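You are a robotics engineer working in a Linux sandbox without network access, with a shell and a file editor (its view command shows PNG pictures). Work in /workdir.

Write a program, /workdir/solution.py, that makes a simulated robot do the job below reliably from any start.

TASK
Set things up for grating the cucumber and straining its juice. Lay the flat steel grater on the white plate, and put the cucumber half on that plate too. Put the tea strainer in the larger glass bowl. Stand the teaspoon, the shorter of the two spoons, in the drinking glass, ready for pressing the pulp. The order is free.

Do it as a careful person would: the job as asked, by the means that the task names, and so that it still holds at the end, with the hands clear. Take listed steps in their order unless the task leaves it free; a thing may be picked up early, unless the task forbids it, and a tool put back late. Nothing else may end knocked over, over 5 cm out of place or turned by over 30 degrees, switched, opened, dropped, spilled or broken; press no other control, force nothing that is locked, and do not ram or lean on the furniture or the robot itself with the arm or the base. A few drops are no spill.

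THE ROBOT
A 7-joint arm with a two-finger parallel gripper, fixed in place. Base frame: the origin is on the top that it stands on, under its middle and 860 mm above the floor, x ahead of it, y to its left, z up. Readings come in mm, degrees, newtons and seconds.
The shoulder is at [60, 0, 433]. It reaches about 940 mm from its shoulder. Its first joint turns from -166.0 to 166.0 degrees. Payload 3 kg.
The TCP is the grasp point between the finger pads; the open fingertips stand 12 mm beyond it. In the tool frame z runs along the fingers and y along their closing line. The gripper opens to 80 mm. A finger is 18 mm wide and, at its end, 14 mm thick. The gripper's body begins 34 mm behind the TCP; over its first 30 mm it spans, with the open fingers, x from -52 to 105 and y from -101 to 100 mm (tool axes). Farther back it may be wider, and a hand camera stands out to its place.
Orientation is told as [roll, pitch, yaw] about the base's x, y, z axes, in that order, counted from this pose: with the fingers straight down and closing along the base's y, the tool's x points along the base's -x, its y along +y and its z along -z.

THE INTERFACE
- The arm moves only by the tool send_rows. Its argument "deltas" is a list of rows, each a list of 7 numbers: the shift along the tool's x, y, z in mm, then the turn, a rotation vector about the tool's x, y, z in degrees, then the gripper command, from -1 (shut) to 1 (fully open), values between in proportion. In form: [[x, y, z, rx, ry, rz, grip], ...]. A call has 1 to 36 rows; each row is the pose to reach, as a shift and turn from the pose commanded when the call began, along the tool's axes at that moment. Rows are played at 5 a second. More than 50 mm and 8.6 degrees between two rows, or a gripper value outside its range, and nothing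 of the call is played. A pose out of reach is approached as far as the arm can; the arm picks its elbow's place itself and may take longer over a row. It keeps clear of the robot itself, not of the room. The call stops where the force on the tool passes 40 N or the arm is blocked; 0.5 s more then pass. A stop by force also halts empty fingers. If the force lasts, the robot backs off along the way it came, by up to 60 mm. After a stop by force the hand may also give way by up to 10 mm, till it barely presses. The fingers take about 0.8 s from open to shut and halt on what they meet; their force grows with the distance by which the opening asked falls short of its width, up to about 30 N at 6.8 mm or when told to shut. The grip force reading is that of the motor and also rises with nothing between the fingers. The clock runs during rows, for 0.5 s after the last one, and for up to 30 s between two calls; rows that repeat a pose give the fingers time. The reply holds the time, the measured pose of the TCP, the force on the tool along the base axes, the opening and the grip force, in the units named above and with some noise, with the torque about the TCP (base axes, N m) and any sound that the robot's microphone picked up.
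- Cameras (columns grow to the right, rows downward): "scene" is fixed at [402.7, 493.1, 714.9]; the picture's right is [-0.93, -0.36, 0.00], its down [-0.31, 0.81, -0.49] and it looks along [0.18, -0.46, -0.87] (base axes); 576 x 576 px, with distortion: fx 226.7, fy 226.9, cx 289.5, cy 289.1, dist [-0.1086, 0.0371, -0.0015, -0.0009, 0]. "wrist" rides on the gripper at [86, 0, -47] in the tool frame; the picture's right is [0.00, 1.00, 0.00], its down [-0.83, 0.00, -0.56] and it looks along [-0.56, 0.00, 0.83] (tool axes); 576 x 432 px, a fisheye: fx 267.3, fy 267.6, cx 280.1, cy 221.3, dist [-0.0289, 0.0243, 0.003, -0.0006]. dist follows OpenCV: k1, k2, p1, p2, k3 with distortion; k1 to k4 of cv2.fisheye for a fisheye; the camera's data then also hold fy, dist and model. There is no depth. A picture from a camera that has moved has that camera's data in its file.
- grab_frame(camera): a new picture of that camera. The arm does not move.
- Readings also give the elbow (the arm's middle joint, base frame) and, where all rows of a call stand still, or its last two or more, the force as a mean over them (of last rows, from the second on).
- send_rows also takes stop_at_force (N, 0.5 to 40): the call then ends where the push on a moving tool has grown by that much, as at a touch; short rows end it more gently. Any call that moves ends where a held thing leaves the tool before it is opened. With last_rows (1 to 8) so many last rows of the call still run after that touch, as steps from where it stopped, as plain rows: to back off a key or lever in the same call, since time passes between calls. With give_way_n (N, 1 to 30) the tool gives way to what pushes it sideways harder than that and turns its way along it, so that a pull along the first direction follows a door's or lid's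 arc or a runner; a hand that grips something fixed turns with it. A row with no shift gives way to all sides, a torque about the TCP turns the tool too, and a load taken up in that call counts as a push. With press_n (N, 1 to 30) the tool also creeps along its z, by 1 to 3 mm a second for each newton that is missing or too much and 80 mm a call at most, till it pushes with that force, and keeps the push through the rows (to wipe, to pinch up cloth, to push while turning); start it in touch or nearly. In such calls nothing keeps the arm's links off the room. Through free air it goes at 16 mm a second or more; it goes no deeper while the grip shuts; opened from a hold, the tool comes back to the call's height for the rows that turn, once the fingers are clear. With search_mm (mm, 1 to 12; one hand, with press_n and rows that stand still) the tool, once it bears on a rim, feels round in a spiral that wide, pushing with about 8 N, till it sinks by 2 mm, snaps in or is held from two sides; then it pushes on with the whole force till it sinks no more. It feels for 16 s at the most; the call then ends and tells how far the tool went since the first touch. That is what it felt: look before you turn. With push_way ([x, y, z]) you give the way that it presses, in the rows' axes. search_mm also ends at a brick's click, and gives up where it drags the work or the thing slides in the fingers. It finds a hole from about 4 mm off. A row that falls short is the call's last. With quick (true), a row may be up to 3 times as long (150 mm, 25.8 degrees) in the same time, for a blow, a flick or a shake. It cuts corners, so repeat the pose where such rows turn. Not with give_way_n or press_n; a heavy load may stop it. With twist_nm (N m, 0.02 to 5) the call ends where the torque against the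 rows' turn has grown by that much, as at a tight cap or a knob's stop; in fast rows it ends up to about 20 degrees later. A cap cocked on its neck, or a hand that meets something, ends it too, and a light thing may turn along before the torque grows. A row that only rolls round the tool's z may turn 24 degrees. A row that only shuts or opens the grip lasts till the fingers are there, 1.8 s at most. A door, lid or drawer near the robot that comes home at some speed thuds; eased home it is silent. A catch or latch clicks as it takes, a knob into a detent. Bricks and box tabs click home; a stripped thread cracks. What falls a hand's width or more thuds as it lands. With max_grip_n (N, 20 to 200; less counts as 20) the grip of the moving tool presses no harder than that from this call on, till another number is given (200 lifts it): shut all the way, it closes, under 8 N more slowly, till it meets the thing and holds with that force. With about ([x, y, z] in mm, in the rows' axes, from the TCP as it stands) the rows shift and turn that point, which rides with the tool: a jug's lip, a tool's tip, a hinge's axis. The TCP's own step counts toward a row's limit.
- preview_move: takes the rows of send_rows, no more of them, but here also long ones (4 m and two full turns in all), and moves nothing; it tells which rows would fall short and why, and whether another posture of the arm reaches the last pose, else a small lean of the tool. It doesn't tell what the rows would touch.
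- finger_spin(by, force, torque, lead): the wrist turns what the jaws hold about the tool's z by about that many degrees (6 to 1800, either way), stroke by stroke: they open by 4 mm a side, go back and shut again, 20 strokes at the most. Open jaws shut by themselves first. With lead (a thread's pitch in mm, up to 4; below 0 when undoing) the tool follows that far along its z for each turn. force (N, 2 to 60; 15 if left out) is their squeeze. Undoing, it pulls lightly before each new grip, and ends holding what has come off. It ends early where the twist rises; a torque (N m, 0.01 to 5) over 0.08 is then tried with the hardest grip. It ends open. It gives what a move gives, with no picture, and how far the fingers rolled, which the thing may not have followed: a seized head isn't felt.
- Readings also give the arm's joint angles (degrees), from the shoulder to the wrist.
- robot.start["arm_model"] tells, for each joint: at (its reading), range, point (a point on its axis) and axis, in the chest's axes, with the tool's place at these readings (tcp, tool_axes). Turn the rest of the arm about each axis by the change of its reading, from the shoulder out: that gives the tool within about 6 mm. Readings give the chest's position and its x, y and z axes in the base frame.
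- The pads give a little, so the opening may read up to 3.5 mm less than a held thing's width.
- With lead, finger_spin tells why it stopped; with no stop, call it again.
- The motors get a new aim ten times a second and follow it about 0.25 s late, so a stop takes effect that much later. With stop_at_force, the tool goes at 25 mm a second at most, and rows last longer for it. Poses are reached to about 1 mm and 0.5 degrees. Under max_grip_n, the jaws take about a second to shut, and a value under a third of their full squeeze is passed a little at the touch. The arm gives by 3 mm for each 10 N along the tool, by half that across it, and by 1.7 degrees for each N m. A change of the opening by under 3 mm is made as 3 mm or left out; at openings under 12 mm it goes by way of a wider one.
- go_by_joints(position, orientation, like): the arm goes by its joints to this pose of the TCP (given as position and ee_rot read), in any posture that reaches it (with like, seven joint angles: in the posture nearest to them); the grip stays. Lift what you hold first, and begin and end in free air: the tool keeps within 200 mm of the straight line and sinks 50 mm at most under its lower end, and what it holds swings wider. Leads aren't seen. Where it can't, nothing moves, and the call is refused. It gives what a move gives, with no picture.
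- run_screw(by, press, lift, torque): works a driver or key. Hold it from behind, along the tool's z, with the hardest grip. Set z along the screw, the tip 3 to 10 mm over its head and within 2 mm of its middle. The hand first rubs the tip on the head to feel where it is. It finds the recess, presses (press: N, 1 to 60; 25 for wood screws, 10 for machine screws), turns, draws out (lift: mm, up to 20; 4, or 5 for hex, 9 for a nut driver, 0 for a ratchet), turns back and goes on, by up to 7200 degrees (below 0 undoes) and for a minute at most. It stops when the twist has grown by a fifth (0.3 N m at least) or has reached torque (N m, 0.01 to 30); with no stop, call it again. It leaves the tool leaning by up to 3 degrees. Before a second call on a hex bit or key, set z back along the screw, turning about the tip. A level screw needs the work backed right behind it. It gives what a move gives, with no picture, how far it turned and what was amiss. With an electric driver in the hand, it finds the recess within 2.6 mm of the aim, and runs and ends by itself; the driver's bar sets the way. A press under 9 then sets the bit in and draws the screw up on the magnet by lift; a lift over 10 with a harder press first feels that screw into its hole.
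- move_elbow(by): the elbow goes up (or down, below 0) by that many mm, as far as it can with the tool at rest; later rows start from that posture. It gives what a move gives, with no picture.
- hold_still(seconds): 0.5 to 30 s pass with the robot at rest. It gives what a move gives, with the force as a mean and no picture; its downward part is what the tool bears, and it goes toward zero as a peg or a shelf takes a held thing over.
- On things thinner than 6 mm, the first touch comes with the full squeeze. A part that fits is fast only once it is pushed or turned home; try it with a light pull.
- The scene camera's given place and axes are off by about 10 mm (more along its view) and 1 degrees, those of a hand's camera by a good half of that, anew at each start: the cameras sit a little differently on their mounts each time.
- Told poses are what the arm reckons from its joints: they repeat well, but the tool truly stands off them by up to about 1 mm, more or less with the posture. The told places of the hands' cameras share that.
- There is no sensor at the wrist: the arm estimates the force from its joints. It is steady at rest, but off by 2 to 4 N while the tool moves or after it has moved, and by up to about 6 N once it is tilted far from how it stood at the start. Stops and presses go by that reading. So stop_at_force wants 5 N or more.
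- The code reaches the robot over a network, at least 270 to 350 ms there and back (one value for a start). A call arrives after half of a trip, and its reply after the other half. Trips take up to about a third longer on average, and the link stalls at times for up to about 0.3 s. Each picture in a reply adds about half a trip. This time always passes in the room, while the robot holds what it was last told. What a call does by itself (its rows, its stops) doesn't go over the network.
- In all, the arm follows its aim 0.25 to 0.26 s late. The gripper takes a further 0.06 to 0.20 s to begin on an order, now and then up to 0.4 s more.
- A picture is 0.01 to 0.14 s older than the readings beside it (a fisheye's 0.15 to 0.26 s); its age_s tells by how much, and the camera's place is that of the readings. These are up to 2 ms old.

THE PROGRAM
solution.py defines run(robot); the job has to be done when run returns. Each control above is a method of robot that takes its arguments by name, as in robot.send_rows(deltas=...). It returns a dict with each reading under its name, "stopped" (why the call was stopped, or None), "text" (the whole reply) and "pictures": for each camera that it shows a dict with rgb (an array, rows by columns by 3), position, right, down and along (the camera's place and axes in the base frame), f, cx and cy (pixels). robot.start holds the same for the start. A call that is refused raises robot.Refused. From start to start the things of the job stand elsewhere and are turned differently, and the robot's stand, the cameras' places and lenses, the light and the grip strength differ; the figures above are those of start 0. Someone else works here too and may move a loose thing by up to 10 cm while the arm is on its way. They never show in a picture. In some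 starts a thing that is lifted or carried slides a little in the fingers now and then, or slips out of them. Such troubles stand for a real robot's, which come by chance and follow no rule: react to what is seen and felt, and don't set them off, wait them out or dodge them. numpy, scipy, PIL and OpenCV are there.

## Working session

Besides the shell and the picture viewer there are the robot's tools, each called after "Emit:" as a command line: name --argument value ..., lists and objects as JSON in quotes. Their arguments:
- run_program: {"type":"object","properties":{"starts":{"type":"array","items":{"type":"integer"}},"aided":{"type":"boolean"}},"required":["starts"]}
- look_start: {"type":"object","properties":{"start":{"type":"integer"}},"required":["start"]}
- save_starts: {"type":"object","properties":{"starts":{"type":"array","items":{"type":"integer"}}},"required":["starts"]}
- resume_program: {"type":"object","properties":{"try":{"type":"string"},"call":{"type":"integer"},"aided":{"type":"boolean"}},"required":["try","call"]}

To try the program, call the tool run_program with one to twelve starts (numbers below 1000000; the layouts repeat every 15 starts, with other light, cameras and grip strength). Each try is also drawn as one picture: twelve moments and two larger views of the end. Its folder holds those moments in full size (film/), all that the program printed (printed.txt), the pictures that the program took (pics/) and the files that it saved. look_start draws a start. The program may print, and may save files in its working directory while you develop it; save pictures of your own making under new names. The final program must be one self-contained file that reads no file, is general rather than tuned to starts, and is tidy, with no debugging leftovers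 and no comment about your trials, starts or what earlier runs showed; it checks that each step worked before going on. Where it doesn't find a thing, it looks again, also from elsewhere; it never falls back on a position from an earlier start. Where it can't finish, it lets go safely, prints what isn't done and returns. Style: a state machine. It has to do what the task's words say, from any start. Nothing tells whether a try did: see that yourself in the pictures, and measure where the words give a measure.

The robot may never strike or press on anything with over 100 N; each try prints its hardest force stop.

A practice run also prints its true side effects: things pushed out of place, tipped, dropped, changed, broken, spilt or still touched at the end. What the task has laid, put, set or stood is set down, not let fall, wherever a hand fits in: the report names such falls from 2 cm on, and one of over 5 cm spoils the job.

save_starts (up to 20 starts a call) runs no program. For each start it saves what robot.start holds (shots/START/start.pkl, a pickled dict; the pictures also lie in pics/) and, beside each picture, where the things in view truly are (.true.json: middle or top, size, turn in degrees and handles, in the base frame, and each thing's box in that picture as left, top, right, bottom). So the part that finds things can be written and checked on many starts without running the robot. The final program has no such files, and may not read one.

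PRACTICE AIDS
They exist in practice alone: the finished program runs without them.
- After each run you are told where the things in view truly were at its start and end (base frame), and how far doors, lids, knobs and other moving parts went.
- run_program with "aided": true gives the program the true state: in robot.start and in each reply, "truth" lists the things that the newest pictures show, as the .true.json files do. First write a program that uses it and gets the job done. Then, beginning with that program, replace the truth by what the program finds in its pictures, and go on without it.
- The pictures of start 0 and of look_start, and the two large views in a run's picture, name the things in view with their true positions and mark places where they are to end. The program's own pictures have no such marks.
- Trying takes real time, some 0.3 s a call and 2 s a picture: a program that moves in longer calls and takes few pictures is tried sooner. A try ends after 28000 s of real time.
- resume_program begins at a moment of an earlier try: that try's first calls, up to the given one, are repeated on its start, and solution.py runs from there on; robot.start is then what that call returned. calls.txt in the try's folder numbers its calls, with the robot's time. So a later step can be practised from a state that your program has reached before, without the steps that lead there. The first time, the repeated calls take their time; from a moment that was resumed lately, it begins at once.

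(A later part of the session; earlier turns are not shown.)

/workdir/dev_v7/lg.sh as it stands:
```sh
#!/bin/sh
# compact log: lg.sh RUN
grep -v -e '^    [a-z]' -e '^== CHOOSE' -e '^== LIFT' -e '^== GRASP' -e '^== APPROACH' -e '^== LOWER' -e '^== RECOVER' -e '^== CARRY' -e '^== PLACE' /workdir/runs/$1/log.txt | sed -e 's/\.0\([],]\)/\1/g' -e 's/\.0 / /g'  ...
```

```bash
cd /workdir/dev; sed -n 165,275p s7_run.py; ./lg.sh 036_start70 | sed -n 70,140p
```

```text
        guesses = ([] if thing.pose is None else [thing.pose] * 2) + self.guesses.get(thing, [])
        while guesses and len(seen) < (1 if self.load else 5):
            guess = guesses.pop(0)
            middle = thing.middle(guess)
            if sum(length(middle - place) < 50 for place in seen) > (guess is thing.pose):
                continue
            seen.append(middle)
            views = self.look(middle, thing.view_distance(), slants, thing.vain, None if thing.wall else guess[:3, 0])
            if not views:
                continue
            chart = self.chart(thing, views, frame(guess[:3, 3] * (1, 1, 0)), 150)
            pose, score = thing.locate(chart, wide=thing.was_left_near(guess))
            note("find", thing.name, pose, score, len(views))
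            free = not any(thing.clashes(pose, other) for other in self.others(thing) if other.seen or thing.handled)
            if free and not self.load and length(thing.middle(pose) - middle) >= 50 and score >= 0.5 * thing.least:
                guesses.insert(0, pose)
            elif free and thing.is_believed(pose, score):
                if not (self.load and thing.stays_at(pose)):
                    self.move_contents(thing, pose)
                    thing.pose, thing.seen = pose, score
                thing.vain, thing.lost = (), False
                return views
            elif guess is thing.pose:
                thing.vain = (*thing.vain[-3:], *[view.pose for view in views])
        thing.lost = True
        return []

    def move_contents(self, vessel, pose):
        """What has been placed in a vessel goes along with it, when that turns up at another pose."""
        if vessel.filled and not vessel.stays_at(pose):
            for thing in self.others(vessel):
                if thing.placed and length((thing.middle() - vessel.middle())[:2]) < vessel.wall[-1][0]:
                    thing.pose = shifted(thing.pose, (pose - vessel.pose)[:3, 3])

    def track(self, thing, share, rival_share=0.7):
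        """How the thing has shifted in the newest picture, or None if it's gone.

        It has to show with those shares of the score that it had at a close look and of the best score nearby.
        """
        views, footing = [self.view], thing.footing()
        pose, score = thing.fit(thing.pose, views, span=4.0)
        chart = self.chart(thing, views, footing, 110)
        rival, rival_score = thing.search(chart, [np.linalg.inv(footing) @ thing.pose], 4)[0]
        note("track", thing.name, pose, score, thing.seen, rival_score, pose_gap(rival, thing.pose)[0])
        if thing.stays_at(rival):
            pose, score = thing.pose, max(score, rival_score)
        if score < max(share * thing.seen, rival_share * rival_score) or pose_gap(pose, thing.pose)[0] > 15:
            return None
        return pose @ np.linalg.inv(thing.pose)

    def shows(self, thing, tool):
        """Whether the camera sees enough of a thing from that pose of the tool, past what the hand holds."""
        return self.view.share_in_sight(apply(thing.pose, thing.outline.points), tool) > 0.4

    def unhandiness(self, thing, places, views, caution):
        """For level poses of the thing on the table: grows with the reach and with what lies near.

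        What the views show lying there is weighted by the caution.
        """
        reach, outward = thing.outline.reach(), places[:, :3, 3] - SHOULDER * (1, 1, 0)
        ground = (oval((0, 0, 3), reach + 15, 50, kind="busy") + oval((0, 0, 3), reach, 25, count=30)
                  + line([(-reach, 0, 3), (reach, 0, 3)], spacing=10))
        tall = [part for other in self.others(thing) for part in other.obstacles()] + STAND + self.space().zones
        room = clearance(tall, apply(places, [(-40, 0, 70), (0, 0, 70)]), np.zeros(2))
        inside = (TABLE_HALF - abs((np.linalg.inv(self.table) @ places)[:, :2, 3])).min(-1)
        return (caution * ground.scores(places, views) + ((length(outward) - 500) / 150) ** 2
                + (wrap(heading(places[:, :2, 0]) - heading(outward)) / 100) ** 2
                + 4 * np.maximum(0, 1 - room / 130) ** 2 + 20 * np.maximum(0, 1 - inside / 80) ** 2)

    def parking_places(self, thing):
        """Poses on clear table at a handy distance, and their costs."""
        x, y, yaw = combinations(range(-550, 551, 50), range(-280, 121, 50), range(0, 360, 30))
        places = self.table @ frame(np.column_stack([x, y, 0 * x]), yaw)
        outward = length(places[:, :2, 3] - SHOULDER[:2])
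        places = places[(outward > 300) & (outward < HANDY_REACH)]
        costs = self.unhandiness(thing, places, self.overview, 60) + length(places[:, :3, 3] - thing.pose[:3, 3]) / 250
        best = np.argsort(costs)[:200]
        return shifted(places[best] @ thing.rests[0 if thing.pose[2, 2] > 0.5 else -1], 0.5 * UP), costs[best]


# ---------------------------------------------------------------- the program

class State(Enum):
    ORIENT = auto()         # find the camera's mount and the table
    SURVEY = auto()         # look over the table for all things
    CHOOSE = auto()         # take up the next job that isn't done
    LOCATE = auto()         # look closely at the job's target and thing
    APPROACH = auto()       # plan, and hover over the thing
    DESCEND = auto()        # bring the fingers down to it
    DRAG = auto()           # pull a thing that can't be taken to where it can
    GRASP = auto()
    LIFT = auto()
    SIGHT = auto()          # look past the load at a tall target that won't show from the way in
    SEEK = auto()           # look past the load for a target that may have been moved
    CARRY = auto()          # bring the load beside its place
    LOWER = auto()          # bring it close over its place, with an eye on load and target
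    PLACE = auto()          # set it down and draw back
    CHECK = auto()          # see whether it lies as asked
    RECOVER = auto()        # get the hand free after a trouble
    LET_GO = auto()         # set down a load that can't be brought anywhere
    REVIEW = auto()         # see whether all still holds
    WITHDRAW = auto()       # take the hand away from the things
    FINISH = auto()         # tell what is done and what isn't
    END = auto()


class Errand(Enum):
    DELIVER = auto()        # bring the thing to its target
    PARK = auto()           # bring it to a spot on the table where it can be taken better
    DRAG = auto()           # only drag it a little way over the table

 placed cucumber half score 0.88 met True [243,-98,33] y154 t0 true [246,-100,25] y151 t3 err 3.1 pic 64
== LOCATE tea strainer call 194 t 401
 find large bowl score 0.50 [562,159,0] true [563,161,35] err 1.9 pic 66 views 2
 find tea strainer score 0.06 [414,640,24] y-1 t0 true [78,272,24] y9 t0 err 498.2 pic 68 views 2
 find tea strainer score 0.05 [451,639,24] y-3 t0 true [78,272,24] y9 t0 err 522.7 pic 70 views 2
The tea strainer is not where it was thought to be.
== SURVEY tea strainer call 207 t 429
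 find tea strainer score 0.30 [78,271,24] y9 t0 true [78,272,24] y9 t0 err 0.7 pic 89 views 2
 find tea strainer score 0.20 [302,-592,24] y4 t0 true [78,272,24] y9 t0 err 892.7 pic 91 views 2
 find tea strainer score 0.09 [248,-527,24] y6 t0 true [78,272,24] y9 t0 err 816.5 pic 93 views 2
== LOCATE tea strainer call 267 t 545
 find large bowl score 0.52 [562,159,0] true [563,161,35] err 1.9 pic 95 views 2
 find tea strainer score 0.29 [79,272,24] y9 t0 true [78,272,24] y9 t0 err 0.7 pic 97 views 2
 find tea strainer score 0.21 [301,-591,24] y4 t0 true [78,272,24] y9 t0 err 891.3 pic 99 views 2
 find tea strainer score 0.09 [249,-526,24] y7 t0 true [78,272,24] y9 t0 err 816 pic 101 views 2
The tea strainer is not where it was thought to be.
== SURVEY tea strainer call 294 t 596
== LOCATE tea strainer call 340 t 668
 find large bowl score 0.52 [563,159,0] true [563,161,35] err 1.8 pic 120 views 2
 find tea strainer score 0.29 [79,269,24] y10 t0 true [78,272,24] y9 t0 err 3.6 pic 122 views 2
 find tea strainer score 0.27 [79,273,24] y9 t0 true [78,272,24] y9 t0 err 1.4 pic 124 views 2
 find tea strainer score 0.13 [258,-472,24] y-4 t0 true [78,272,24] y9 t0 err 765.2 pic 126 views 2
 find tea strainer score 0.05 [401,-630,24] y85 t0 true [78,272,24] y9 t0 err 958 pic 128 views 2
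The tea strainer is not where it was thought to be.
== SURVEY tea strainer call 367 t 730
== LOCATE tea strainer call 417 t 812
 find large bowl score 0.60 [564,161,0] true [563,161,35] err 0.8 pic 147 views 2
 find tea strainer score 0.45 [78,273,24] y9 t0 true [78,272,24] y9 t0 err 0.8 pic 149 views 2
 plan 4.5 PARK [44,0,36] 70 50 a-20 b-23 cam- [75,19,-1,151,12,41,4] 
 track tea strainer score 0.19 seen 0.45 rival 0.19 at 1 [79,272,24] y9 t0 true [78,272,24] y9 t0 err 0.9 pic 150
== DESCEND tea strainer call 431 t 853
 track tea strainer score 0.32 seen 0.45 rival 0.32 at 1 [80,272,24] y9 t0 true [78,272,24] y9 t0 err 1.8 pic 151
 down off [0.4,-0.2,-0.2] F [1.2,-0.5,3] w 80 gf 0.1
 shut off [0.4,-0.3,-0.1] F [1.4,-0.7,3] w 65.9 gf 17.8
 hold w 65.9 n 56 present 0.57 best 0.65 [-2,0,0]  [89,289,99] y9 t0 true [88,289,99] y10 t0 err 0.9 pic 153
 placing 1.4 PARK [98,438,24] y59 t0  tool tilt 30 way [[121,476,112],[121,476,37]] shows False
 route extra (0,0) [[98,440,100]]
 hold w 65.8 n 56 present 0.41 best 0.64 [-6,0,0] SLID [96,443,96] y59 t0 true [95,442,95] y57 t3 err 1.9 pic 154
 down off [-0.2,0.3,0.4] F [1.2,-1.8,3.8] w 65.8 gf 17.7
== LOCATE tea strainer call 447 t 884
 find large bowl score 0.50 [563,159,0] true [563,161,35] err 2 pic 156 views 2
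 placed tea strainer score 0.08 met True [578,114,57] y91 t34 true [97,440,24] y57 t3 err 581 pic 156
 propped tea strainer score 0.59 (flat 0.54) [100,441,25] y57 t6 true [97,440,24] y57 t3 err 2.9 pic 159
 find tea strainer score 0.54 [100,441,24] y56 t0 true [97,440,24] y57 t3 err 2.7 pic 159 views 3
 plan 2.4 DELIVER [-10,0,22] 17 0 a15 b0 cam- [107,29,-13,153,15,-14,26] 
 track tea strainer score 0.50 seen 0.54 rival 0.50 at 0 [99,441,24] y56 t0 true [97,440,24] y57 t3 err 2.1 pic 160
== DESCEND tea strainer call 464 t 936
 track tea strainer score 0.25 seen 0.54 rival 0.25 at 3 [105,447,24] y55 t0 true [97,440,24] y57 t3 err 10.9 pic 161
 down off [-0.3,-0.3,-0.4] F [-1,-1.2,-1.1] w 37.8 gf 0.0
 shut off [-0.3,-0.2,-0.2] F [-0.9,-1.2,-1.1] w 17.1 gf 25.9
 hold w 17 n 28 present 0.77 best 0.77 [0,0,0]  [94,433,98] y56 t0 true [92,432,98] y57 t3 err 1.8 pic 163
 placing 1.4 DELIVER [532,133,57] y40 t33  tool tilt 18 way [[403,197,153],[403,197,134],[524,127,134],[524,127,60]] shows True
 route extra (0,0) [[410,203,149]]
 hold w 17 n 28 present 0.59 best 0.59 [0,0,0]  [410,203,149] y40 t33 true [410,203,149] y41 t38 err 0.6 pic 164
 track large bowl score 0.16 seen 0.50 rival 0.19 at 23 [566,158,0] true [563,161,35] err 4.3 pic 164
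 down off [0.6,-0.4,1.3] F [0.8,-0.3,3.1] w 17 gf 26.1
== CHECK tea strainer call 483 t 974
 find large bowl score 0.47 [562,158,0] true [562,160,35] err 1.8 pic 167 views 2
 placed tea strainer score 0.74 met True [531,135,57] y38 t33 true [530,135,57] y39 t34 err 1.4 pic 167
== LOCATE teaspoon call 488 t 981
 find drinking glass score 0.87 [411,-344,0] true [413,-343,46] err 2.4 pic 169 views 2
 find teaspoon score 0.48 [278,-346,7] y74 t0 true [280,-346,7] y74 t0 err 2.2 pic 171 views 2
 plan 2.8 DELIVER [-48,0,3] 7 0 a15 b-0 cam+ [-68,30,3,135,18,28,24] 
 track teaspoon score 0.31 seen 0.48 rival 0.31 at 2 [279,-344,7] y74 t0 true [280,-346,7] y74 t0 err 2.2 pic 172
== DESCEND teaspoon call 501 t 1007
 track teaspoon score 0.23 seen 0.48 rival 0.21 at 3 [279,-346,7] y75 t0 true [280,-346,7] y74 t0 err 1.1 pic 173
 !! send_rows call 507 stopped in row 7: force changed by as much as was aske [266,-390,14] w 23.5
 down off [-0.2,-0,1.8] F [0,-0.8,0] w 23.5 gf 0.0
 shut off [-0.2,-0,1.8] F [0,-0.8,-0.1] w 8.2 gf 25.6
 !! send_rows call 511 stopped in row 5: the held thing left the tool [264,-396,66] w 0.0
LIFT: the teaspoon has slipped out
```

```bash
cd /workdir/dev; cat s4_things.py; cat raw.py; cat dev_tail.py | head -80
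```

```text
# ---------------------------------------------------------------- fitting shapes to pictures

ALL_FREEDOMS = ("x", "y", "z", "yaw", "pitch", "roll")


@dataclass
class Pattern:
    """Weighted points, with directions, at which a thing shows in one kind of map (see View.field)."""
    points: np.ndarray
    directions: np.ndarray
    weights: np.ndarray
    kind: str

    def __add__(self, other):
        return Pattern(np.vstack([self.points, other.points]), np.vstack([self.directions, other.directions]),
                       np.r_[self.weights, other.weights], self.kind)

    def moved(self, matrix):
        return Pattern(apply(matrix, self.points), self.directions @ matrix[:3, :3].T, self.weights, self.kind)

    def mirrored(self):
        return self + self.moved(np.diag([1.0, -1, 1, 1]))

    def shares(self):
        return (self.weights / self.weights[self.weights > 0].sum()).astype(np.float32)

    def reach(self):
        return length(self.points[:, :2]).max()

    def responses(self, points, directions, view):
        """What the view shows at rows of points with their directions, and for each point 1 if it is in sight."""
        spots, seen = view.project(points)
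        response = sample(view.field(self.kind, length(points.mean((0, 1)) - view.place)), spots)
        if self.kind == "edges":
            step = view.project(points + directions)[0] - spots + 1e-6
            response = np.minimum((response * step.conj() / step).real, 1.0)
        return response, seen

    def snapped(self, pose, view):
        """The points that the view shows clearly, each moved sideways onto the very edge that it shows there."""
        placed, offsets = self.moved(pose), np.linspace(-4, 4, 33)[:, None]
        sideways = np.cross(placed.directions, placed.points - view.place)
        points = placed.points + offsets[..., None] * sideways / length(sideways)[:, None]
        response, seen = self.responses(points, placed.directions, view)
        response = response * seen * (1 - (offsets / 6) ** 2)
        clear = np.nonzero(response.max(0) > 0.4)[0]
        return Pattern(points[response.argmax(0)[clear], clear], placed.directions[clear], self.weights[clear],
                       self.kind).moved(np.linalg.inv(pose))

    def scores(self, poses, views):
        """How well the pattern fits the views at each of the poses, from 0 to 1."""
        points = apply(poses, self.points).astype(np.float32)
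        directions = (self.directions @ np.swapaxes(poses[:, :3, :3], 1, 2)).astype(np.float32)
        found, total = 0, 0.05
        for view in views:
            response, seen = self.responses(points, directions, view)
            weight = seen * view.weight(points)
            found, total = found + weight * response, total + weight
        shown = (total > 0.06) @ np.maximum(self.shares(), 0)
        return (found / total) @ self.shares() / np.minimum(shown + 0.25, 1).clip(0.7)

    def refine(self, pose, views, freedoms=("x", "y", "yaw"), span=3.0, about=None):
        """The best fitting pose near the given one, and its score. The freedoms count in the frame about."""
        about = frame(pose[:3, 3], heading(pose[:2, 0])) if about is None else about
        steps = dict.fromkeys(ALL_FREEDOMS, np.zeros(3 ** len(freedoms)))
        steps.update(zip(freedoms, combinations(*[(0, -1, 1)] * len(freedoms))))
        shifts = np.column_stack([steps["x"], steps["y"], steps["z"]])
        turns = np.degrees([steps["yaw"], steps["pitch"], 3 * steps["roll"]]) / self.reach()
        while span > 0.3:
            poses = about @ frame(span * shifts, *(span * turns)) @ np.linalg.inv(about) @ pose
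            score = self.scores(poses, views)
            pose, span = poses[score.argmax()], span * (0.75 if score.argmax() else 0.5)
        return pose, float(score.max())


def line(corners, weight=1.0, spacing=5.0, kind="edges"):
    corners = np.array(corners, float)
    run = np.r_[0, np.cumsum(length(np.diff(corners, axis=0)))]
    stops = np.linspace(0, run[-1], max(2, round(run[-1] / spacing) + 1))
    ends = np.column_stack([np.interp(stops, run, c) for c in corners.T])
    steps = np.diff(ends, axis=0)
    return Pattern(ends[:-1] + steps / 2, steps / length(steps)[:, None], np.full(len(steps), weight), kind)


def oval(middle, half_length, half_width, weight=1.0, count=40, pitch=0.0, kind="edges"):
    angles, size = np.arange(count) * 360 / count, (half_length, half_width, 0)
    steps = unit(angles + 90) * size
    flat = Pattern(unit(angles) * size, steps / length(steps)[:, None], np.full(count, weight), kind)
    return flat.moved(frame(middle, pitch=pitch))


def ring(radius, height, weight=1.0, count=48, kind="edges"):
    return oval((0, 0, height), radius, radius, weight, count, kind=kind)


def best_views(views, place, count=5):
    return sorted(views, key=lambda view: -float(view.weight(place) * view.project(place[None])[1][0]))[:count]


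class Chart:
    """What several views show over a patch of the table, merged on a grid, level by level.

    Taken lists (place, radius) of vessels that are known to stand there.
    """
    STEP, LEVEL, BORDER = 2.0, 8.0, 100

    def __init__(self, views, pose, half, taken=()):
        self.views, self.yaw, self.taken = views, heading(pose[:2, 0]), taken
        self.grid = level_grid(pose, half, self.STEP)
        self.layers = {}

    def layer(self, kind, level):
        if (kind, level) not in self.layers:
            if len(self.layers) > 20:
                del self.layers[next(iter(self.layers))]
            height = (level + 0.5) * self.LEVEL
            grid = self.grid + np.float32([0, 0, height])
            found, total = np.zeros(grid.shape[:2], np.complex64), np.full(grid.shape[:2], 0.15, np.float32)
            for view in self.views:
                rows, columns = np.nonzero(view.project(grid[::16, ::16])[1] * view.weight(grid[::16, ::16]) > 0.04)
                if len(rows) < 2:
                    continue
                part = np.s_[max(16 * rows.min() - 16, 0):16 * rows.max() + 16,
                             max(16 * columns.min() - 16, 0):16 * columns.max() + 16]
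                spots, seen = view.project(grid[part])
                response = sample(view.field(kind, 0.7 * max(view.place[2] - height, 50)), spots)
                if kind == "edges":
                    edges, (down, right), response = response, np.gradient(spots), 0
                    for way in np.exp(1j * np.radians([0, 60, 120])).astype(np.complex64):
                        step = right * way.real + down * way.imag + 1e-6
                        response = response + np.minimum((edges * step.conj() / step).real, 1.0) * (way * way / 1.5)
                weight = seen * view.weight(grid[part])
                found[part] += weight * response
                total[part] += weight
            found /= total
            self.layers[kind, level] = [np.pad(part, self.BORDER) for part in (found.real, found.imag)]
        return self.layers[kind, level]

    def search(self, pattern, is_round, count):
        """The poses on the table at which the pattern fits best, clear of the robot's foot."""
        rows, columns = self.grid.shape[:2]
        best, best_yaw = np.zeros((rows, columns), np.float32), np.zeros((rows, columns), np.float32)
        for yaw in [0] if is_round else np.arange(0, 360, np.degrees(4 / pattern.reach())):
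            turned, score = pattern.moved(frame(yaw=yaw)), np.zeros_like(best)
            doubled = unit(2 * heading(turned.directions) * (pattern.kind == "edges"))[:, :2]
            cells = np.column_stack([np.round(turned.points[:, :2] / self.STEP) + self.BORDER,
                                     np.maximum(turned.points[:, 2], 0) // self.LEVEL]).astype(int)
            for (column, row, level), factors in zip(cells.tolist(), (doubled * pattern.shares()[:, None]).tolist()):
                for layer, factor in zip(self.layer(pattern.kind, level), factors):
                    cv2.scaleAdd(layer[row:row + rows, column:column + columns], factor, score, score)
            best_yaw[score > best] = yaw
            best = np.maximum(best, score)
        best[length(self.grid) < FOOT_RADIUS + (pattern.reach() if is_round else 10)] = 0
        for place, radius in self.taken if is_round else ():
            best[length(self.grid - place) < 0.85 * (radius + pattern.reach())] = 0
        poses = []
        for _ in range(count):
            row, column = np.unravel_index(best.argmax(), best.shape)
            poses.append(frame(self.grid[row, column], self.yaw + best_yaw[row, column]))
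            cv2.circle(best, (int(column), int(row)), 5, 0, -1)
        return poses


def true_mount(mount, views, things):
    """Tilts the camera about the fingertips, which it has right already, till the views agree best on the things."""
    pivot = frame(apply(np.linalg.inv(CAMERA @ mount), [PAD_CORNER * (1, 0, 1)])[0])
    chosen = [(thing, best_views(views, thing.pose[:3, 3], 6)) for thing in things]

    def agreement(candidate):
        for view in views:
            view.pose = view.told @ candidate
        return sum(thing.outline.refine(thing.pose, near, span=2.0)[1] for thing, near in chosen)

    for step in (0.4, 0.3, 0.15):
        tilts = frame((0, 0, 0), 0, *(step * combinations((0, -1, 1), (0, -1, 1))))
        mount = max(mount @ pivot @ tilts @ np.linalg.inv(pivot), key=agreement)
    agreement(mount)
    return mount
# views from a run's pics folder
from sol import *
import json,glob
def files(run): return sorted(glob.glob(f'/workdir/runs/{run}/pics/*_wrist.json'),key=lambda f:int(f.split('/')[-1].split('_')[0]))
def num(f): return int(f.split('/')[-1].split('_')[0])
def view(f,mount,opening=80):
    j=json.load(open(f)); j['rgb']=cv2.imread(f[:-4]+'png')[...,::-1].copy()
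    v=View(j,frame(),opening,frame()); return View(j,v.told@np.linalg.inv(CAMERA),opening,mount)
def orient(run):
    vs=[view(f,frame()) for f in files(run)[1:5]]; m=find_mount(vs)
    for v in vs: v.set_mount(m)
    return m,find_table(vs)[0]


# ---- dev only
import pickle, time, builtins, traceback, resource
def print(*a): builtins.print(*a,file=open("log.txt","a"))
DROPS=@DROPS@; SPOON_IN=False; FORCE_DRAG=0; FAKE_MOVE=0; FAKED=set()
NAMES={'spoon':'tablespoon','large glass bowl':'large bowl','tumbler':'drinking glass','small glass bowl':'small bowl','dip dish':'dish','rose water bottle':'bottle'}
CZ={'grater':2,'cucumber half':19,'tea strainer':24,'teaspoon':7}
TRUTH={}; REC=[]; CALLS=[0]; T0=time.time(); LASTPIC=[None]; STATE=[None]
def r1(x): return np.round(np.asarray(x,float),1).tolist()
def r0(x): return np.round(np.asarray(x,float)).astype(int).tolist()
def terr(name,W):
    c=apply(W,[[0,0,CZ.get(name,0)]])[0]; t=TRUTH.get(name)
    s=f"{r0(c)}"+(f" y{heading(W[:2,0]):.0f} t{np.degrees(np.arccos(np.clip(W[2,2],-1,1))):.0f}" if name in CZ else '')
    if t is None: return s+f' pic {LASTPIC[0]}'
    return s+f" true {r0(t['centre'])}"+(f" y{wrap(t.get('yaw',0)+90*(name=='grater')):.0f} t{t.get('tilt')}" if name in CZ else '')+f" err {length(c[:2]-t['centre'][:2]):.1f} pic {LASTPIC[0]}"
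def note(what,*a):
    if what=='state':
        p=a[1]; STATE[0]=a[0]
        if FAKE_MOVE and a[0]=='LIFT' and p.errand is Errand.DELIVER and p.thing not in FAKED:
            FAKED.add(p.thing); rng=np.random.default_rng(CALLS[0])
            for _ in range(50):
                W=shifted(p.target.pose,rng.uniform(40,95)*unit(rng.uniform(0,360))); c=W[:3,3]; R=p.target.wall[-1][0]
                if clearance([x for o in p.scene.others(p.target) if not(o.placed) for x in o.obstacles()]+STAND+p.scene.space().zones,c[None]+(0,0,15),np.array([R]))>0 and length(c[:2]-SHOULDER[:2])<830: break
            else: W=p.target.pose
            print('FAKE MOVE',p.target.name,r0(W[:3,3]-p.target.pose[:3,3]))
            for j in p.jobs:
                if j.target is p.target and j.thing.placed: j.thing.pose=shifted(j.thing.pose,W[:3,3]-p.target.pose[:3,3])
            p.target.pose=W
        print(f"== {a[0]} {p.job.thing.name if p.job else ''} call {CALLS[0]} t {p.arm.reading['t']:.0f}"+(f" real {time.time()-T0:.0f} MB {resource.getrusage(0).ru_maxrss//1000}" if a[0] in('CHOOSE','FINISH') else ''))
        if a[0]=='CHOOSE' and p.job is None:
            for n,t in p.scene.things.items(): print('   ',n,None if t.pose is None else terr(n,t.pose))
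    elif what=='find':
        print('   find',a[0],'score %.2f'%a[2],terr(a[0],a[1]),'views',a[3]); REC.append(dict(what='find',name=a[0],pose=a[1],score=a[2],pic=LASTPIC[0],n=a[3]))
    elif what=='propped': print('   propped',a[0],'score %.2f (flat %.2f)'%a[2:],terr(a[0],a[1]))
    elif what=='track': print('   track',a[0],'score %.2f seen %.2f rival %.2f at %.0f'%a[2:],terr(a[0],a[1]))
    elif what=='plan':
        p=a[1]
        if p.move is not None:
            g=np.linalg.inv(p.thing.pose)@p.move.way[-1]; z=g[:3,2]
            print('   plan',round(a[0],1),p.errand.name,r0(p.grip.point),p.grip.width,p.grip.yaw,f"a{np.degrees(np.arctan2(z[0],-z[2])):.0f} b{np.degrees(np.arcsin(z[1])):.0f} cam{'+' if g[0,0]>0 else '-'}",r0(p.move.posture),'' if p.move.drag is None else (r0(g[:3,3]),r0(p.move.drag)))
        REC.append(dict(what='plan',name=p.thing.name,poses={n:t.pose for n,t in p.scene.things.items()},joints=p.arm.joints,pic=LASTPIC[0],cost=a[0]))
    elif what=='placing':
        p=a[0]; W=p.move.way[-1]@p.scene.load.hold
        print('   placing %.1f'%p.move.cost,p.errand.name,terr(p.thing.name,W).split('true')[0],'tool tilt %.0f'%np.degrees(np.arccos(-p.move.way[-1][2,2])),'way',r0(p.move.way[:,:3,3]),'shows',p.scene.shows(p.target,p.move.way[0]))
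    elif what in('down','shut'):
        p=a[0]; r=p.arm.reading; print('  ',what,'off',r1(p.arm.pose[:3,3]-p.move.way[-1][:3,3]),'F',r['wrist_force'],'w',r['width'],'gf',r['grip_force'])
    elif what=='hold':
        L,v=a[:2]; print('   hold w',v.opening,'n',len(L.marks.points),'present %.2f best %.2f'%a[2:4],r0(a[4]),'DANGLES' if L.dangles else 'SLID' if a[3]>max(.25,1.35*a[2]) else '',terr(L.thing.name,v.tool@(a[5] if a[3]>max(.25,1.35*a[2]) else L.hold)))
    elif what=='route':
        if a[1] is None or len(a[2].load): print('   route extra',a[0],None if a[1] is None else r0(a[2].load_middle(tool_pose(a[1]))[:,0]))
    elif what=='placed':
        j=a[0]; W=a[1]; n=j.thing.name; print('   placed',n,'score %.2f'%a[2],'met',j.is_met_by(W),terr(n,W))
        REC.append(dict(what='check',name=n,pose=j.thing.pose,target=j.target.pose,pic=LASTPIC[0],n=a[3]))
    else: print('  ',what,*[r0(x) if isinstance(x,np.ndarray) else round(float(x),2) if isinstance(x,(float,np.floating)) else x for x in a])
class Spy:
    def __init__(s,r): s.r=r; s.start=r.start; s.Refused=r.Refused; s.pics=[]; s.prog=None; s.dropped={}; s.rng=np.random.default_rng(int(np.sum(r.start['pictures']['wrist']['rgb'].astype(int))) if r.start['pictures'] else 0)
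    def practice_drop(s,n,k):
        # practice only: the hand itself opens partway through a move, so that the recovery can be tried
        P=s.prog; L=P.scene.load
        if not(DROPS and L and s.dropped.get(L.thing.name,0)<DROPS): return None
        if L.thing.name=='teaspoon' and SPOON_IN:
            if not(n=='send_rows' and STATE[0]=='LOWER' and 'stop_at_force' in k): return None
        elif n=='go_by_joints' and s.rng.random()<0.4:
            q=P.arm.joints+(np.array(k['like'])-P.arm.joints)*min(1,s.rng.uniform(0.3,1.25)); T=tool_pose(q)
            try: s.r.go_by_joints(position=T[:3,3].tolist(),orientation=Rotation.from_matrix((T@DOWN)[:3,:3]).as_euler('xyz',degrees=True).tolist(),like=q.tolist())
            except s.Refused: return None
        elif n=='send_rows' and STATE[0]=='LOWER' and len(k['deltas'])>2 and s.rng.random()<0.8:
            s.r.send_rows(deltas=k['deltas'][:s.rng.integers(1,len(k['deltas']))])
        else: return None
        s.dropped[L.thing.name]=s.dropped.get(L.thing.name,0)+1
        s.r.send_rows(deltas=[[0]*6+[min(1,(P.grip.width+14)/40-1)]]*4); g=dict(s.r.send_rows(deltas=[[0]*6+[-1]]*3)); g['stopped']='practice drop'
        return g
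    def __getattr__(s,n):
        def f(**k):
            CALLS[0]+=1; g=s.practice_drop(n,k) or getattr(s.r,n)(**k); L=s.prog.scene.load
            for t in g.get('truth') or []:
                if 'centre' not in t or t['name'] in('lid','oil dropper bottle','cotton pad'): continue
                nm=NAMES.get(t['name'],t['name']); o=TRUTH.get(nm)
                if o and length(np.array(o['centre'])-t['centre'])>5 and not(L and L.thing.name==nm): print('   (truth:',nm,r0(o['centre']),'->',r0(t['centre']),'tilt',t.get('tilt'),'tcp',r0(s.prog.arm.pose[:3,3]),')')
```

```bash
cd /workdir/dev; cat s5_models.py
```

```text
# ---------------------------------------------------------------- the things

GENTLE, FIRM = 20, 200      # limits of the grip force, N


@dataclass
class Grip:
    """A place where the fingers may close: along a thing's y axis, turned by yaw."""
    point: tuple
    width: float
    opening: float
    cost: float = 0.0
    yaw: float = 0.0
    for_parking: bool = False       # good only for moving the thing to where it can be taken better
    force: float = FIRM
    twist: float = 0.0              # the fingers stand askew by so much, and turn the thing as they close

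    def skewed(self, twist):
        opening = (self.width + 2 * FINGERTIP[0] * abs(unit(twist)[1]) + 12) / unit(twist)[0]
        return replace(self, twist=twist, opening=opening, cost=self.cost + abs(twist) / 20, for_parking=True)

    def turned(self, pose, share=1.0):
        """The pose of the thing once the fingers have closed, or on its way there."""
        point = apply(pose, [self.point])[0]
        return frame(point, share * self.twist) @ frame(-point) @ pose

    def parted(self):
        """The opening at which the fingers have let go."""
        return min(self.width + 14, FULL_OPENING)


@dataclass(eq=False)
class Thing:
    """A kind of thing, in its own frame as it lies on the table, and what is known of it."""
    name: str
    outline: Pattern
    least: float                    # the score from which a fit is believed
    body: Pattern = None            # where it looks busy, and where beside it the table looks calm
    balls: np.ndarray = None        # cover of a long thing: x, y, z, radius
    wall: tuple = None              # (radius, height) points of a round thing, from its floor to its rim
    grips: tuple = ()
    pressable: np.ndarray = None    # points of its top by which it can be dragged
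    ways_round: tuple = (0, 0)      # the costs of holding it with its tail, or its head (+x), before the camera
    rests: tuple = (frame(),)       # the ways in which it can lie on the table, the usual one first
    freedoms: tuple = ALL_FREEDOMS  # those that its outline tells
    swing: float = 20.0             # how far it may swing in the fingers unnoticed
    pose: np.ndarray = None         # where it was last seen,
    seen: float = 0.0               # and with what score
    vain: tuple = ()                # the camera poses from which it has been looked for in vain since,
    lost: bool = False              # and whether a whole search has failed
    handled: bool = False           # it has been in the hand, and may lie any way since
    fallen: bool = False            # it has slipped out, and has not been set down since
    placed: bool = False
    filled: bool = False

    def scores(self, poses, views):
        """How well the thing fits the views at each of the poses. Sunk or floating ones count less."""
        scores = self.outline.scores(poses, views)
        if self.body is None:
            return scores
        heights = apply(poses, self.balls[:, :3])[..., 2] - self.balls[:, 3]
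        lowest, head = heights.min(-1), heights[:, self.balls[:, 0] > 0].min(-1)
        likely = np.interp(lowest, (-14, -4), (0, 1)) * np.interp(head, (7, 25), (1, 0.75))
        return scores * np.maximum(self.body.scores(poses, views), 0) * likely

    def fit(self, pose, views, freedoms=("x", "y", "yaw"), span=3.0):
        """The best fitting pose near the given one, and its score."""
        pose = self.outline.refine(pose, views, ("x", "y") if self.wall else freedoms, span)[0]
        return pose, float(self.scores(pose[None], views)[0])

    def fit_among(self, poses, views, count=6, span=3.0):
        """The best fit in all freedoms near one of the poses, and its score."""
        poses = poses[np.argsort(-self.scores(poses, views))[:count]]
        return max((self.fit(pose, views, self.freedoms, span) for pose in poses), key=lambda fit: fit[1])

    def candidates(self, chart, attitudes, count):
        patterns = [self.outline, self.body] if self.handled and self.body is not None else [self.outline]
        return np.array([pose @ attitude for pattern in patterns for attitude in attitudes
                         for pose in chart.search(pattern.moved(attitude), bool(self.wall), count)])

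    def search(self, chart, attitudes=None, count=8):
        """Fits all over the chart, the best first, for the thing in the given attitudes or resting on the table."""
        poses = self.candidates(chart, attitudes or self.rests[:None if self.handled else 1], count)
        return sorted((self.fit(pose, best_views(chart.views, pose[:3, 3])) for pose in poses), key=lambda f: -f[1])

    def locate(self, chart, wide):
        """The best fit on the chart and its score.

        A thing that was handled may also lie on low things, and in a wide search lean against tall ones.
        """
        pose, score = self.search(chart)[0]
        if self.wall and self.pose is not None:
            stay, stay_score = self.fit(self.pose, chart.views)
            if stay_score > 0.55 * max(self.least, score):
                return stay, stay_score
        for heights in ((0, 8, 18, 30), range(0, 85, 14))[:self.handled * (1 + wide)]:
            head, tail = combinations(heights, heights) if "pitch" in self.freedoms else np.array([heights] * 2)
            slope = np.degrees(np.arcsin((tail - head) / (2 * self.outline.reach())))
            props = frame(np.outer((head + tail) / 2, UP), 0, slope)
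            attitudes = np.concatenate([props @ rest for rest in self.rests])
            propped, propped_score = self.fit_among(self.candidates(chart, attitudes, 2), chart.views)
            note("propped", self.name, propped, propped_score, score)
            if propped_score > 1.15 * score:
                pose, score = propped, propped_score
            if score > 1.5 * self.least:
                return pose, score
        if self.handled and wide and "roll" in self.freedoms:
            x, z, pitch, roll = combinations((-5, 0, 5), range(-16, 9, 8), range(-16, 17, 8), range(-30, 31, 10))
            about = frame(self.middle(pose), heading(pose[:2, 0]))
            tilts = about @ frame(np.column_stack([x, 0 * x, z]), 0, pitch, roll) @ np.linalg.inv(about)
            pose, score = max((pose, score), self.fit_among(tilts @ pose, chart.views, 8), key=lambda fit: fit[1])
        return pose, score

    def stays_at(self, pose):
        """Whether this is a vessel that a close look has shown at about that pose."""
        return bool(self.wall and self.seen and pose_gap(pose, self.pose)[0] < 12)

    def was_left_near(self, pose):
        return bool(self.handled and length(self.middle(pose) - self.middle()) < 200)

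    def is_believed(self, pose, score):
        """Far from where it was, a thing has to show well.

        A vessel may show poorly just where it stood, and a thing that is found nowhere else near where it was left.
        """
        if self.seen and length(self.middle(pose) - self.middle()) > 300:
            return score >= self.least + 0.1
        expected = self.stays_at(pose) or self.lost and self.was_left_near(pose)
        return score >= self.least * (0.55 if expected else 1)

    def clashes(self, pose, other):
        """Whether the thing can't lie at that pose, as the other one is there."""
        along, across, _ = abs(apply(np.linalg.inv(other.footing()), [self.middle(pose)])[0])
        if self.wall and other.wall:
            return np.hypot(along, across) < 0.8 * (self.wall[-1][0] + other.wall[-1][0])
        in_line = along < 50 and across < 10 and abs(pose[:2, 0] @ other.pose[:2, 0]) > 0.9
        return in_line and not (self.wall or other.wall)

    def middle(self, pose=None):
        return apply(self.pose if pose is None else pose, self.outline.points).mean(0)

    def skewed_grips(self):
        """Grips for when the hand has no room across the thing."""
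        grips = [grip.skewed(twist) for grip in self.grips for twist in (-60, -45, -25, 25, 45, 60)
                 if not grip.for_parking]
        return [grip for grip in grips if grip.opening <= FULL_OPENING]

    def footing(self):
        """The level frame on the table under the thing."""
        return frame(self.pose[:3, 3] * (1, 1, 0), heading(self.pose[:2, 0]))

    def view_distance(self):
        return 150 + 0.8 * self.outline.reach()

    def cover(self, pose):
        return np.column_stack([apply(pose, self.balls[:, :3]), self.balls[:, 3]])

    def obstacles(self, margin=3.0):
        """A post for a round thing, a box for each half of a long one."""
        if self.wall:
            return [post(self.pose[:3, 3], self.wall[-1][0] + 2, self.wall[-1][1], margin)]
        halves = [self.balls[self.balls[:, 0] < -8], self.balls[self.balls[:, 0] > -22]]
        return [block(self.pose, *zip((half[:, :3] - half[:, 3:]).min(0), (half[:, :3] + half[:, 3:]).max(0)), margin)
                for half in halves]


def beads(corners, radius, spacing):
    points = line(corners, spacing=spacing).points
    return np.column_stack([points, np.full(len(points), radius)])


def spoon(name, size, grips=()):
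    def lifted(corners):
        return [(x, y, np.interp(x, (-50, -30, -10, 10, 24, 70), (2.5, 5.5, 9.5, 12.5, 13, 10))) for x, y in corners]

    scale = np.diag([size, size, size, 1])
    outline = (line(lifted([(-68, 3.5), (-62, 4.7), (-50, 4.5), (-30, 3.7), (-10, 2.6), (10, 2), (24, 2.5)]), 1, 5.5)
               + line(lifted([(-69.5, 0), (-69.5, 3)]), 2)).mirrored() + oval((47.5, 0, 11.5), 22.5, 14.3, 1, 24, 4)
    calm = (line(lifted([(-68, 16), (-50, 16), (10, 16)]), -0.7, 8) + line(lifted([(-77, 1.5), (-92, 1.5)]), -3)
            + line(lifted([(26, 21), (47, 25), (68, 20), (79, 8), (80, 0)]), -1.5, 6))
    body = (line(lifted([(-66, 0), (-50, 0), (10, 0), (66, 0)]), kind="busy") + oval((47.5, 0, 11.5), 18, 11, 1, 12)
            + calm.mirrored())
    balls = np.vstack([beads(lifted([(-70, 0), (-50, 0), (10, 0), (30, 0)]), 4.5, 9),
                       [(x, y, 7, 7) for x, y in [(34, 0), (42, -7), (42, 7), (53, -7), (53, 7), (63, 0)]]])
    rests = frame(), frame((0, 0, 8), pitch=4, roll=180) @ frame((0, 0, -7))
    pressable = np.array(lifted([(x, 0) for x in (-55, -35, -15, 5, 25, 45)]))
    return Thing(name, outline.moved(scale), 0.24, body.moved(scale), balls * size, grips=grips, pressable=pressable,
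                 ways_round=(3, 0), rests=rests, freedoms=ALL_FREEDOMS[:5])


def grater():
    def lifted(corners):
        return [(x, y, 2.5) for x, y in corners]

    outline = line(lifted([(-124, 0), (-121, 8), (-112, 14), (-50, 14), (-41, 9), (-19, 5), (-14, 8), (-10, 18),
                           (-3, 28), (6, 32.5), (117.5, 32.5), (121.5, 16), (123, 0)]), spacing=7)
    body = (line(lifted([(-110, 14), (-50, 14), (-19, 5), (8, 26), (116, 26), (116, 9), (10, 9)]), 1, 12, "busy")
            + line(lifted([(-137, 0), (-115, 28), (-25, 28), (2, 45), (130, 45), (136, 0)]), -1, 12)
            + line(lifted([(-105, 0), (-55, 0)]), -1, 12))
    rim = line(lifted([(-122, 0), (-112, 12), (-50, 12), (-19, 3), (4, 30), (120, 30), (120, 0)]), spacing=18)
    balls = np.column_stack([rim.mirrored().points, np.full(2 * len(rim.points), 3.0)])
    grips = (Grip((32, 0, 2.5), 66, 80), Grip((65, 0, 2.5), 66, 80, 0.7), Grip((100, 0, 2.5), 66, 80, 2.5),
             Grip((-62, 0, 2.5), 30, 50, 2.0), Grip((-100, 0, 2.5), 30, 50, 4.0, for_parking=True))
    pressable = np.array(lifted([(x, y) for x in (20, 60, 95, 108, 117) for y in (-24, 0, 24)]
                                + [(x, 0) for x in (-20, -70, -100, -112, -119)]))
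    return Thing("grater", outline.mirrored(), 0.36, body.mirrored(), balls, grips=grips, pressable=pressable,
                 ways_round=(0, 0.4), swing=8)


def strainer():
    def lifted(corners):
        return [(x, y, 24.2 + 0.255 * x) for x, y in corners]

    wires = (line(lifted([(-92.5, 0), (-91, 5), (-85, 8.3), (-8, 6.2), (11, 9.5)]))
             + line(lifted([(80, 8), (88, 7), (90.5, 4), (90.5, 0)])))
    body = (line(lifted([(-88, 7), (11, 7), (30, 22), (60, 22), (72, 5), (35, 8)]), 1, 9, "busy")
            + line(lifted([(-104, 0), (-92, 21), (-8, 21), (20, 42), (46, 48), (75, 39), (100, 14)]), -0.8, 9))
    basket = oval(BASKET, 30, 30, count=10, pitch=-HANDLE_SLOPE).points
    balls = np.vstack([beads(lifted([(-92, y), (11, y)]), 3, 15) for y in (-6, 6)]
                      + [np.column_stack([basket, np.full(10, 5)]), [(86, 0, 46, 6), (47, 0, 22, 22)]])
    grips = [Grip(lifted([(x, 0)])[0], 17, 36, cost) for x, cost in ((-10, 0), (-25, 0.3), (-45, 1), (-65, 2))]
    grips += [Grip(tuple(BASKET + (0, 0, 1)), 70, 80, 2, yaw, True, GENTLE) for yaw in (-50, -35, 35, 50)]
    grips += [Grip(tuple(BASKET + (2, 0, -9)), 68, 80, 3, yaw, True, GENTLE) for yaw in (-55, -30, 0, 30, 55)]
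    grips += [Grip(lifted([(BASKET + 33 * unit(way))[:2]])[0], 2, 26, 3, way - 90, True)
              for way in (-55, -35, 35, 55)]
    rests = frame(), frame((BASKET[0], 0, 2.5), roll=180) @ RIM_LEVEL
    pressable = np.array(lifted([(x, 0) for x in (-85, -60, -35, -10)]))
    return Thing("tea strainer", wires.mirrored() + oval(BASKET, 35, 35, pitch=-HANDLE_SLOPE), 0.31, body.mirrored(),
                 balls, grips=tuple(grips), pressable=pressable, ways_round=(0, 1.5), rests=rests)


def cucumber():
    def lifted(corners):
        return [(x, y, 20) for x, y in corners]

    inside = line(lifted([(-31.5, 0), (-26, 9), (-16, 13), (0, 15.5), (31, 16.5), (31, 0)]), 1, 4, "green")
    outside = (line(lifted([(-39, 0), (-36, 10), (-29, 17), (-16, 21), (0, 23), (44, 24.5), (48, 0)]), -0.8, 4)
               + line(lifted([(-28, 36), (32, 38)]), -3.5, 8))
    balls = np.array([(-19, 0, 20, 17), (0, 0, 20, 20), (17, 0, 20, 20), (30, -13, 20, 8), (30, 13, 20, 8)], float)
    grips = tuple(Grip((x, 0, z), 38, opening, cost, force=GENTLE) for x, z, opening, cost in
                  ((8, 21, 66, 0), (8, 27, 54, 1.5), (22, 27, 54, 2.5), (-5, 27, 54, 2.5), (-8, 20, 66, 2.5)))
    return Thing("cucumber half", (inside + outside).mirrored(), 0.72, balls=balls, grips=grips,
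                 rests=(frame(), ON_CUT_END), freedoms=ALL_FREEDOMS[:4])


BASKET, HANDLE_SLOPE = np.array([44.3, 0, 35.5]), 14.3      # middle of the strainer's rim, and its slope
RIM_LEVEL = frame(pitch=HANDLE_SLOPE) @ frame(-BASKET)      # the strainer with that rim level, round the origin
ON_CUT_END = frame((0, 0, 36), pitch=89) @ frame((0, 0, -20))       # the cucumber half standing up
SPOON_TIP = np.array([70.0, 0, 10])
BACK_ROW, JAR_HEIGHT, BOTTLE_HEIGHT = 232.0, 98.0, 155.0       # jars and a bottle stand along the wall
HANDLE_HEIGHT = 135.0       # how high a handle stands that leans in the bowl or the glass
PLATE_FLOOR, BOWL_FLOOR, GLASS_FLOOR = 7.0, 7.0, 11.0


def all_things():
    teaspoon_grips = tuple(Grip((x, 0, z), 7, 24, cost) for x, z, cost in
                           ((-48, 2.8, 0), (-38, 4.3, 0), (-27, 6.1, 0), (-17, 8.1, 0.3), (5, 11.7, 1.5)))
    things = [
        grater(), cucumber(), strainer(), spoon("teaspoon", 1, teaspoon_grips), spoon("tablespoon", 1.35),
        Thing("plate", ring(111, 19.5, count=72), 0.35, wall=((97, PLATE_FLOOR), (104, 22), (111, 22))),
        Thing("large bowl", ring(79.3, 68.5, count=72) + ring(42.5, 8, 0.4), 0.22,
              wall=((40, 7), (57, 21), (67, 36), (73, 51), (77, 69), (80, 69))),
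        Thing("drinking glass", ring(38.5, 91.5) + ring(34, 10, 0.3), 0.5, wall=((31, 11), (37, 92), (40, 92))),
        Thing("small bowl", ring(49.5, 48.5), 0.35, wall=((24, 6), (42, 22), (48, 49), (50, 49))),
        Thing("dish", ring(42, 29), 0.45, wall=((24, 6), (40, 30), (43, 30))),
        Thing("bottle", ring(8, 144, count=8, kind="pink") + ring(30, 144, -0.4, 12), 0.25, wall=((34, 153),))]
    return {thing.name: thing for thing in things}


# Each of these gives the poses in which a thing may be let go, in its target's frame, and their costs.

def grater_places():
    """The blade's end on the plate's floor and the handle on its rim, to one side to leave room."""
    yaw, side = combinations(range(0, 360, 15), (-24, 24, -34, 34))
    middles = np.column_stack([-22.4 - 0.9 * abs(side), side, 0 * side + PLATE_FLOOR + 9])
    return frame(yaw=yaw) @ frame(middles, 0, 4.2), (abs(side) - 24) / 3


def cucumber_places():
    """To one side of the plate's floor and best along its edge, to leave room."""
    way, out, yaw = combinations(range(0, 360, 20), (46, 54, 60), range(0, 360, 30))
    lying = frame(unit(way) * out[:, None] + PLATE_FLOOR * UP, way + yaw)
    standing = lying[out == 54] @ ON_CUT_END
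    costs = np.r_[abs(out - 54) / 30 + abs(unit(yaw)[:, 0]), np.full(len(standing), 6)]
    return np.concatenate([lying, standing]), costs


def strainer_places():
    """The basket on the bowl's floor and the handle on its rim.

    A strainer that has turned over is stood in steeply, to sink the right way round, or else laid in as it is.
    """
    ways = [(3, 35.5, 18.5, 0, 0), (3, 35.5, 40, 0, 4), (0, 43, 60, 0, 7), (0, 48, 75, 0, 8), (-2, 24, 27, 180, 30)]
    out, height, lean, roll, costs, yaw = np.array([(*way, yaw) for way in ways for yaw in range(0, 360, 10)]).T
    baskets = np.column_stack([out, 0 * out, BOWL_FLOOR + height])
    return frame(yaw=yaw) @ frame(baskets, 0, lean, roll) @ RIM_LEVEL, costs


def teaspoon_places():
    """The tip on the glass's floor, the handle leaning toward the rim, best as far as it will lean by itself."""
    way, lean, spin = combinations(range(0, 360, 30), (4, 12, 21, 27, 32), range(0, 360, 30))
    aside = np.maximum(81 * np.tan(np.radians(lean)) - 27, 0)
    tips = np.column_stack([aside, 0 * aside, 0 * aside + GLASS_FLOOR + 1.5])
    standing = frame(yaw=way) @ frame(tips, 0, 90 - lean) @ frame(roll=spin, pitch=3)
    return standing @ frame(-SPOON_TIP), (32 - lean) / 20


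# Each of these gives the poses in which a thing comes to rest by itself in a deep target, in that target's frame.

def strainer_rests():
    yaw, out, side, over = combinations(range(0, 360, 3), (-12, -4, 4, 12), range(-16, 17, 8), (0, 1))
    baskets = np.column_stack([out, side, BOWL_FLOOR + BASKET[2] - 12 * over])
    return frame(yaw=yaw) @ frame(baskets, 0, 18.5 + 8.5 * over, 180 * over) @ RIM_LEVEL


def teaspoon_rests():
    yaw, out, over = combinations(range(0, 360, 2), (11, 14, 17), (0, 1))
    middles = np.column_stack([-out, 0 * out, 0 * out + 67])
    return frame(yaw=yaw) @ frame(middles, 0, 53 - 5 * over, 180 * over) @ frame((0, 0, -7))


@dataclass(eq=False)
class Job:
    words: str
    thing: Thing
    target: Thing
    places: tuple                   # poses in which the thing may be let go, in the target's frame, and their costs
    rise: float                     # how far over its place the thing starts down
    spot: tuple                     # the point of the thing that has to end in the target,
    room: tuple                     # within this radius and under this height
    sign: Pattern                   # what shows of the thing in the target,
    least: float                    # and the score from which that is believed
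    rests: np.ndarray = None
    may_fall: bool = False          # no hand fits into the target, so a thing that has fallen in is left there
    tries: int = 0
    idle: int = 0                   # tries since the thing was last got hold of
    alarms: int = 0                 # how often the target has not shown past the load
    checked: bool = False           # the target has been looked at since anything was last taken
    misses: list = field(default_factory=list)      # the grips that have failed

    def in_target(self, poses):
        return frame(self.target.pose[:3, 3]) @ poses

    def is_met_by(self, pose):
        spot = apply(pose, [self.spot])[0]
        return length(spot[:2] - self.target.pose[:2, 3]) < self.room[0] and spot[2] < self.room[1]

    def is_shown_met(self, views):
        """Whether the views show the thing in the target, where it was put or would come to rest. Notes its pose."""
        if self.rests is not None:
            pose, seen = self.thing.fit_among(self.in_target(self.rests), views, span=1.5)
        elif self.thing.fallen:
            return False
        else:
            pose, seen = self.thing.fit_among(self.thing.pose[None], views, span=5.0)
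        score = self.sign.scores(pose[None], views)[0]
        note("placed", self, pose, score, len(views))
        if score < self.least or not self.is_met_by(pose):
            return False
        self.thing.pose, self.thing.seen = pose, seen
        return True


def all_jobs(things):
    grater, cucumber, strainer = things["grater"], things["cucumber half"], things["tea strainer"]
    spoon_head = oval((47.5, 0, 11.5), 18, 11, count=12, kind="busy") + line([(25, 0, 12), (66, 0, 8)], kind="busy")
    return [Job("lay the grater on the plate", grater, things["plate"], grater_places(), 45,
                (0, 0, 2), (70, 30), grater.outline, 0.3),
            Job("put the cucumber half on the plate", cucumber, things["plate"], cucumber_places(), 45,
                (0, 0, 20), (88, 48), cucumber.outline, 0.55),
            Job("put the tea strainer in the larger bowl", strainer, things["large bowl"], strainer_places(), 95,
                BASKET, (28, 55), strainer.outline, 0.4, strainer_rests()),
            Job("stand the teaspoon in the glass", things["teaspoon"], things["drinking glass"], teaspoon_places(), 105,
                (47, 0, 10), (33, 55), spoon_head, 0.72, teaspoon_rests(), may_fall=True)]
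```

```bash
cd /workdir/dev; cat pics.py; python pics.py 036_start70 88 89 96 97 148 149
```

```text
import sys,cv2,rec
ims=[]
for i in sys.argv[2:]:
    im=cv2.imread(f'/workdir/runs/{sys.argv[1]}/pics/{int(i):03d}_wrist.png')[...,::-1].copy(); cv2.putText(im,i,(5,28),0,1,(255,0,0),2); ims.append(im)
rec.sheet(ims,'/tmp/s.png',4,0.7)[ WARN:0@0.604] global loadsave.cpp:275 findDecoder imread_('/workdir/runs/036_start70/pics/088_wrist.png'): can't open/read file: check file path/integrity
Traceback (most recent call last):
  File "/workdir/dev/pics.py", line 4, in <module>
    im=cv2.imread(f'/workdir/runs/{sys.argv[1]}/pics/{int(i):03d}_wrist.png')[...,::-1].copy(); cv2.putText(im,i,(5,28),0,1,(255,0,0),2); ims.append(im)
       ~~~~~~~~~~~~~~~~~~~~~~~~~~~~~~~~~~~~~~~~~~~~~~~~~~~~~~~~~~~~~~~~~~~~~~^^^^^^^^^^
TypeError: 'NoneType' object is not subscriptable
```

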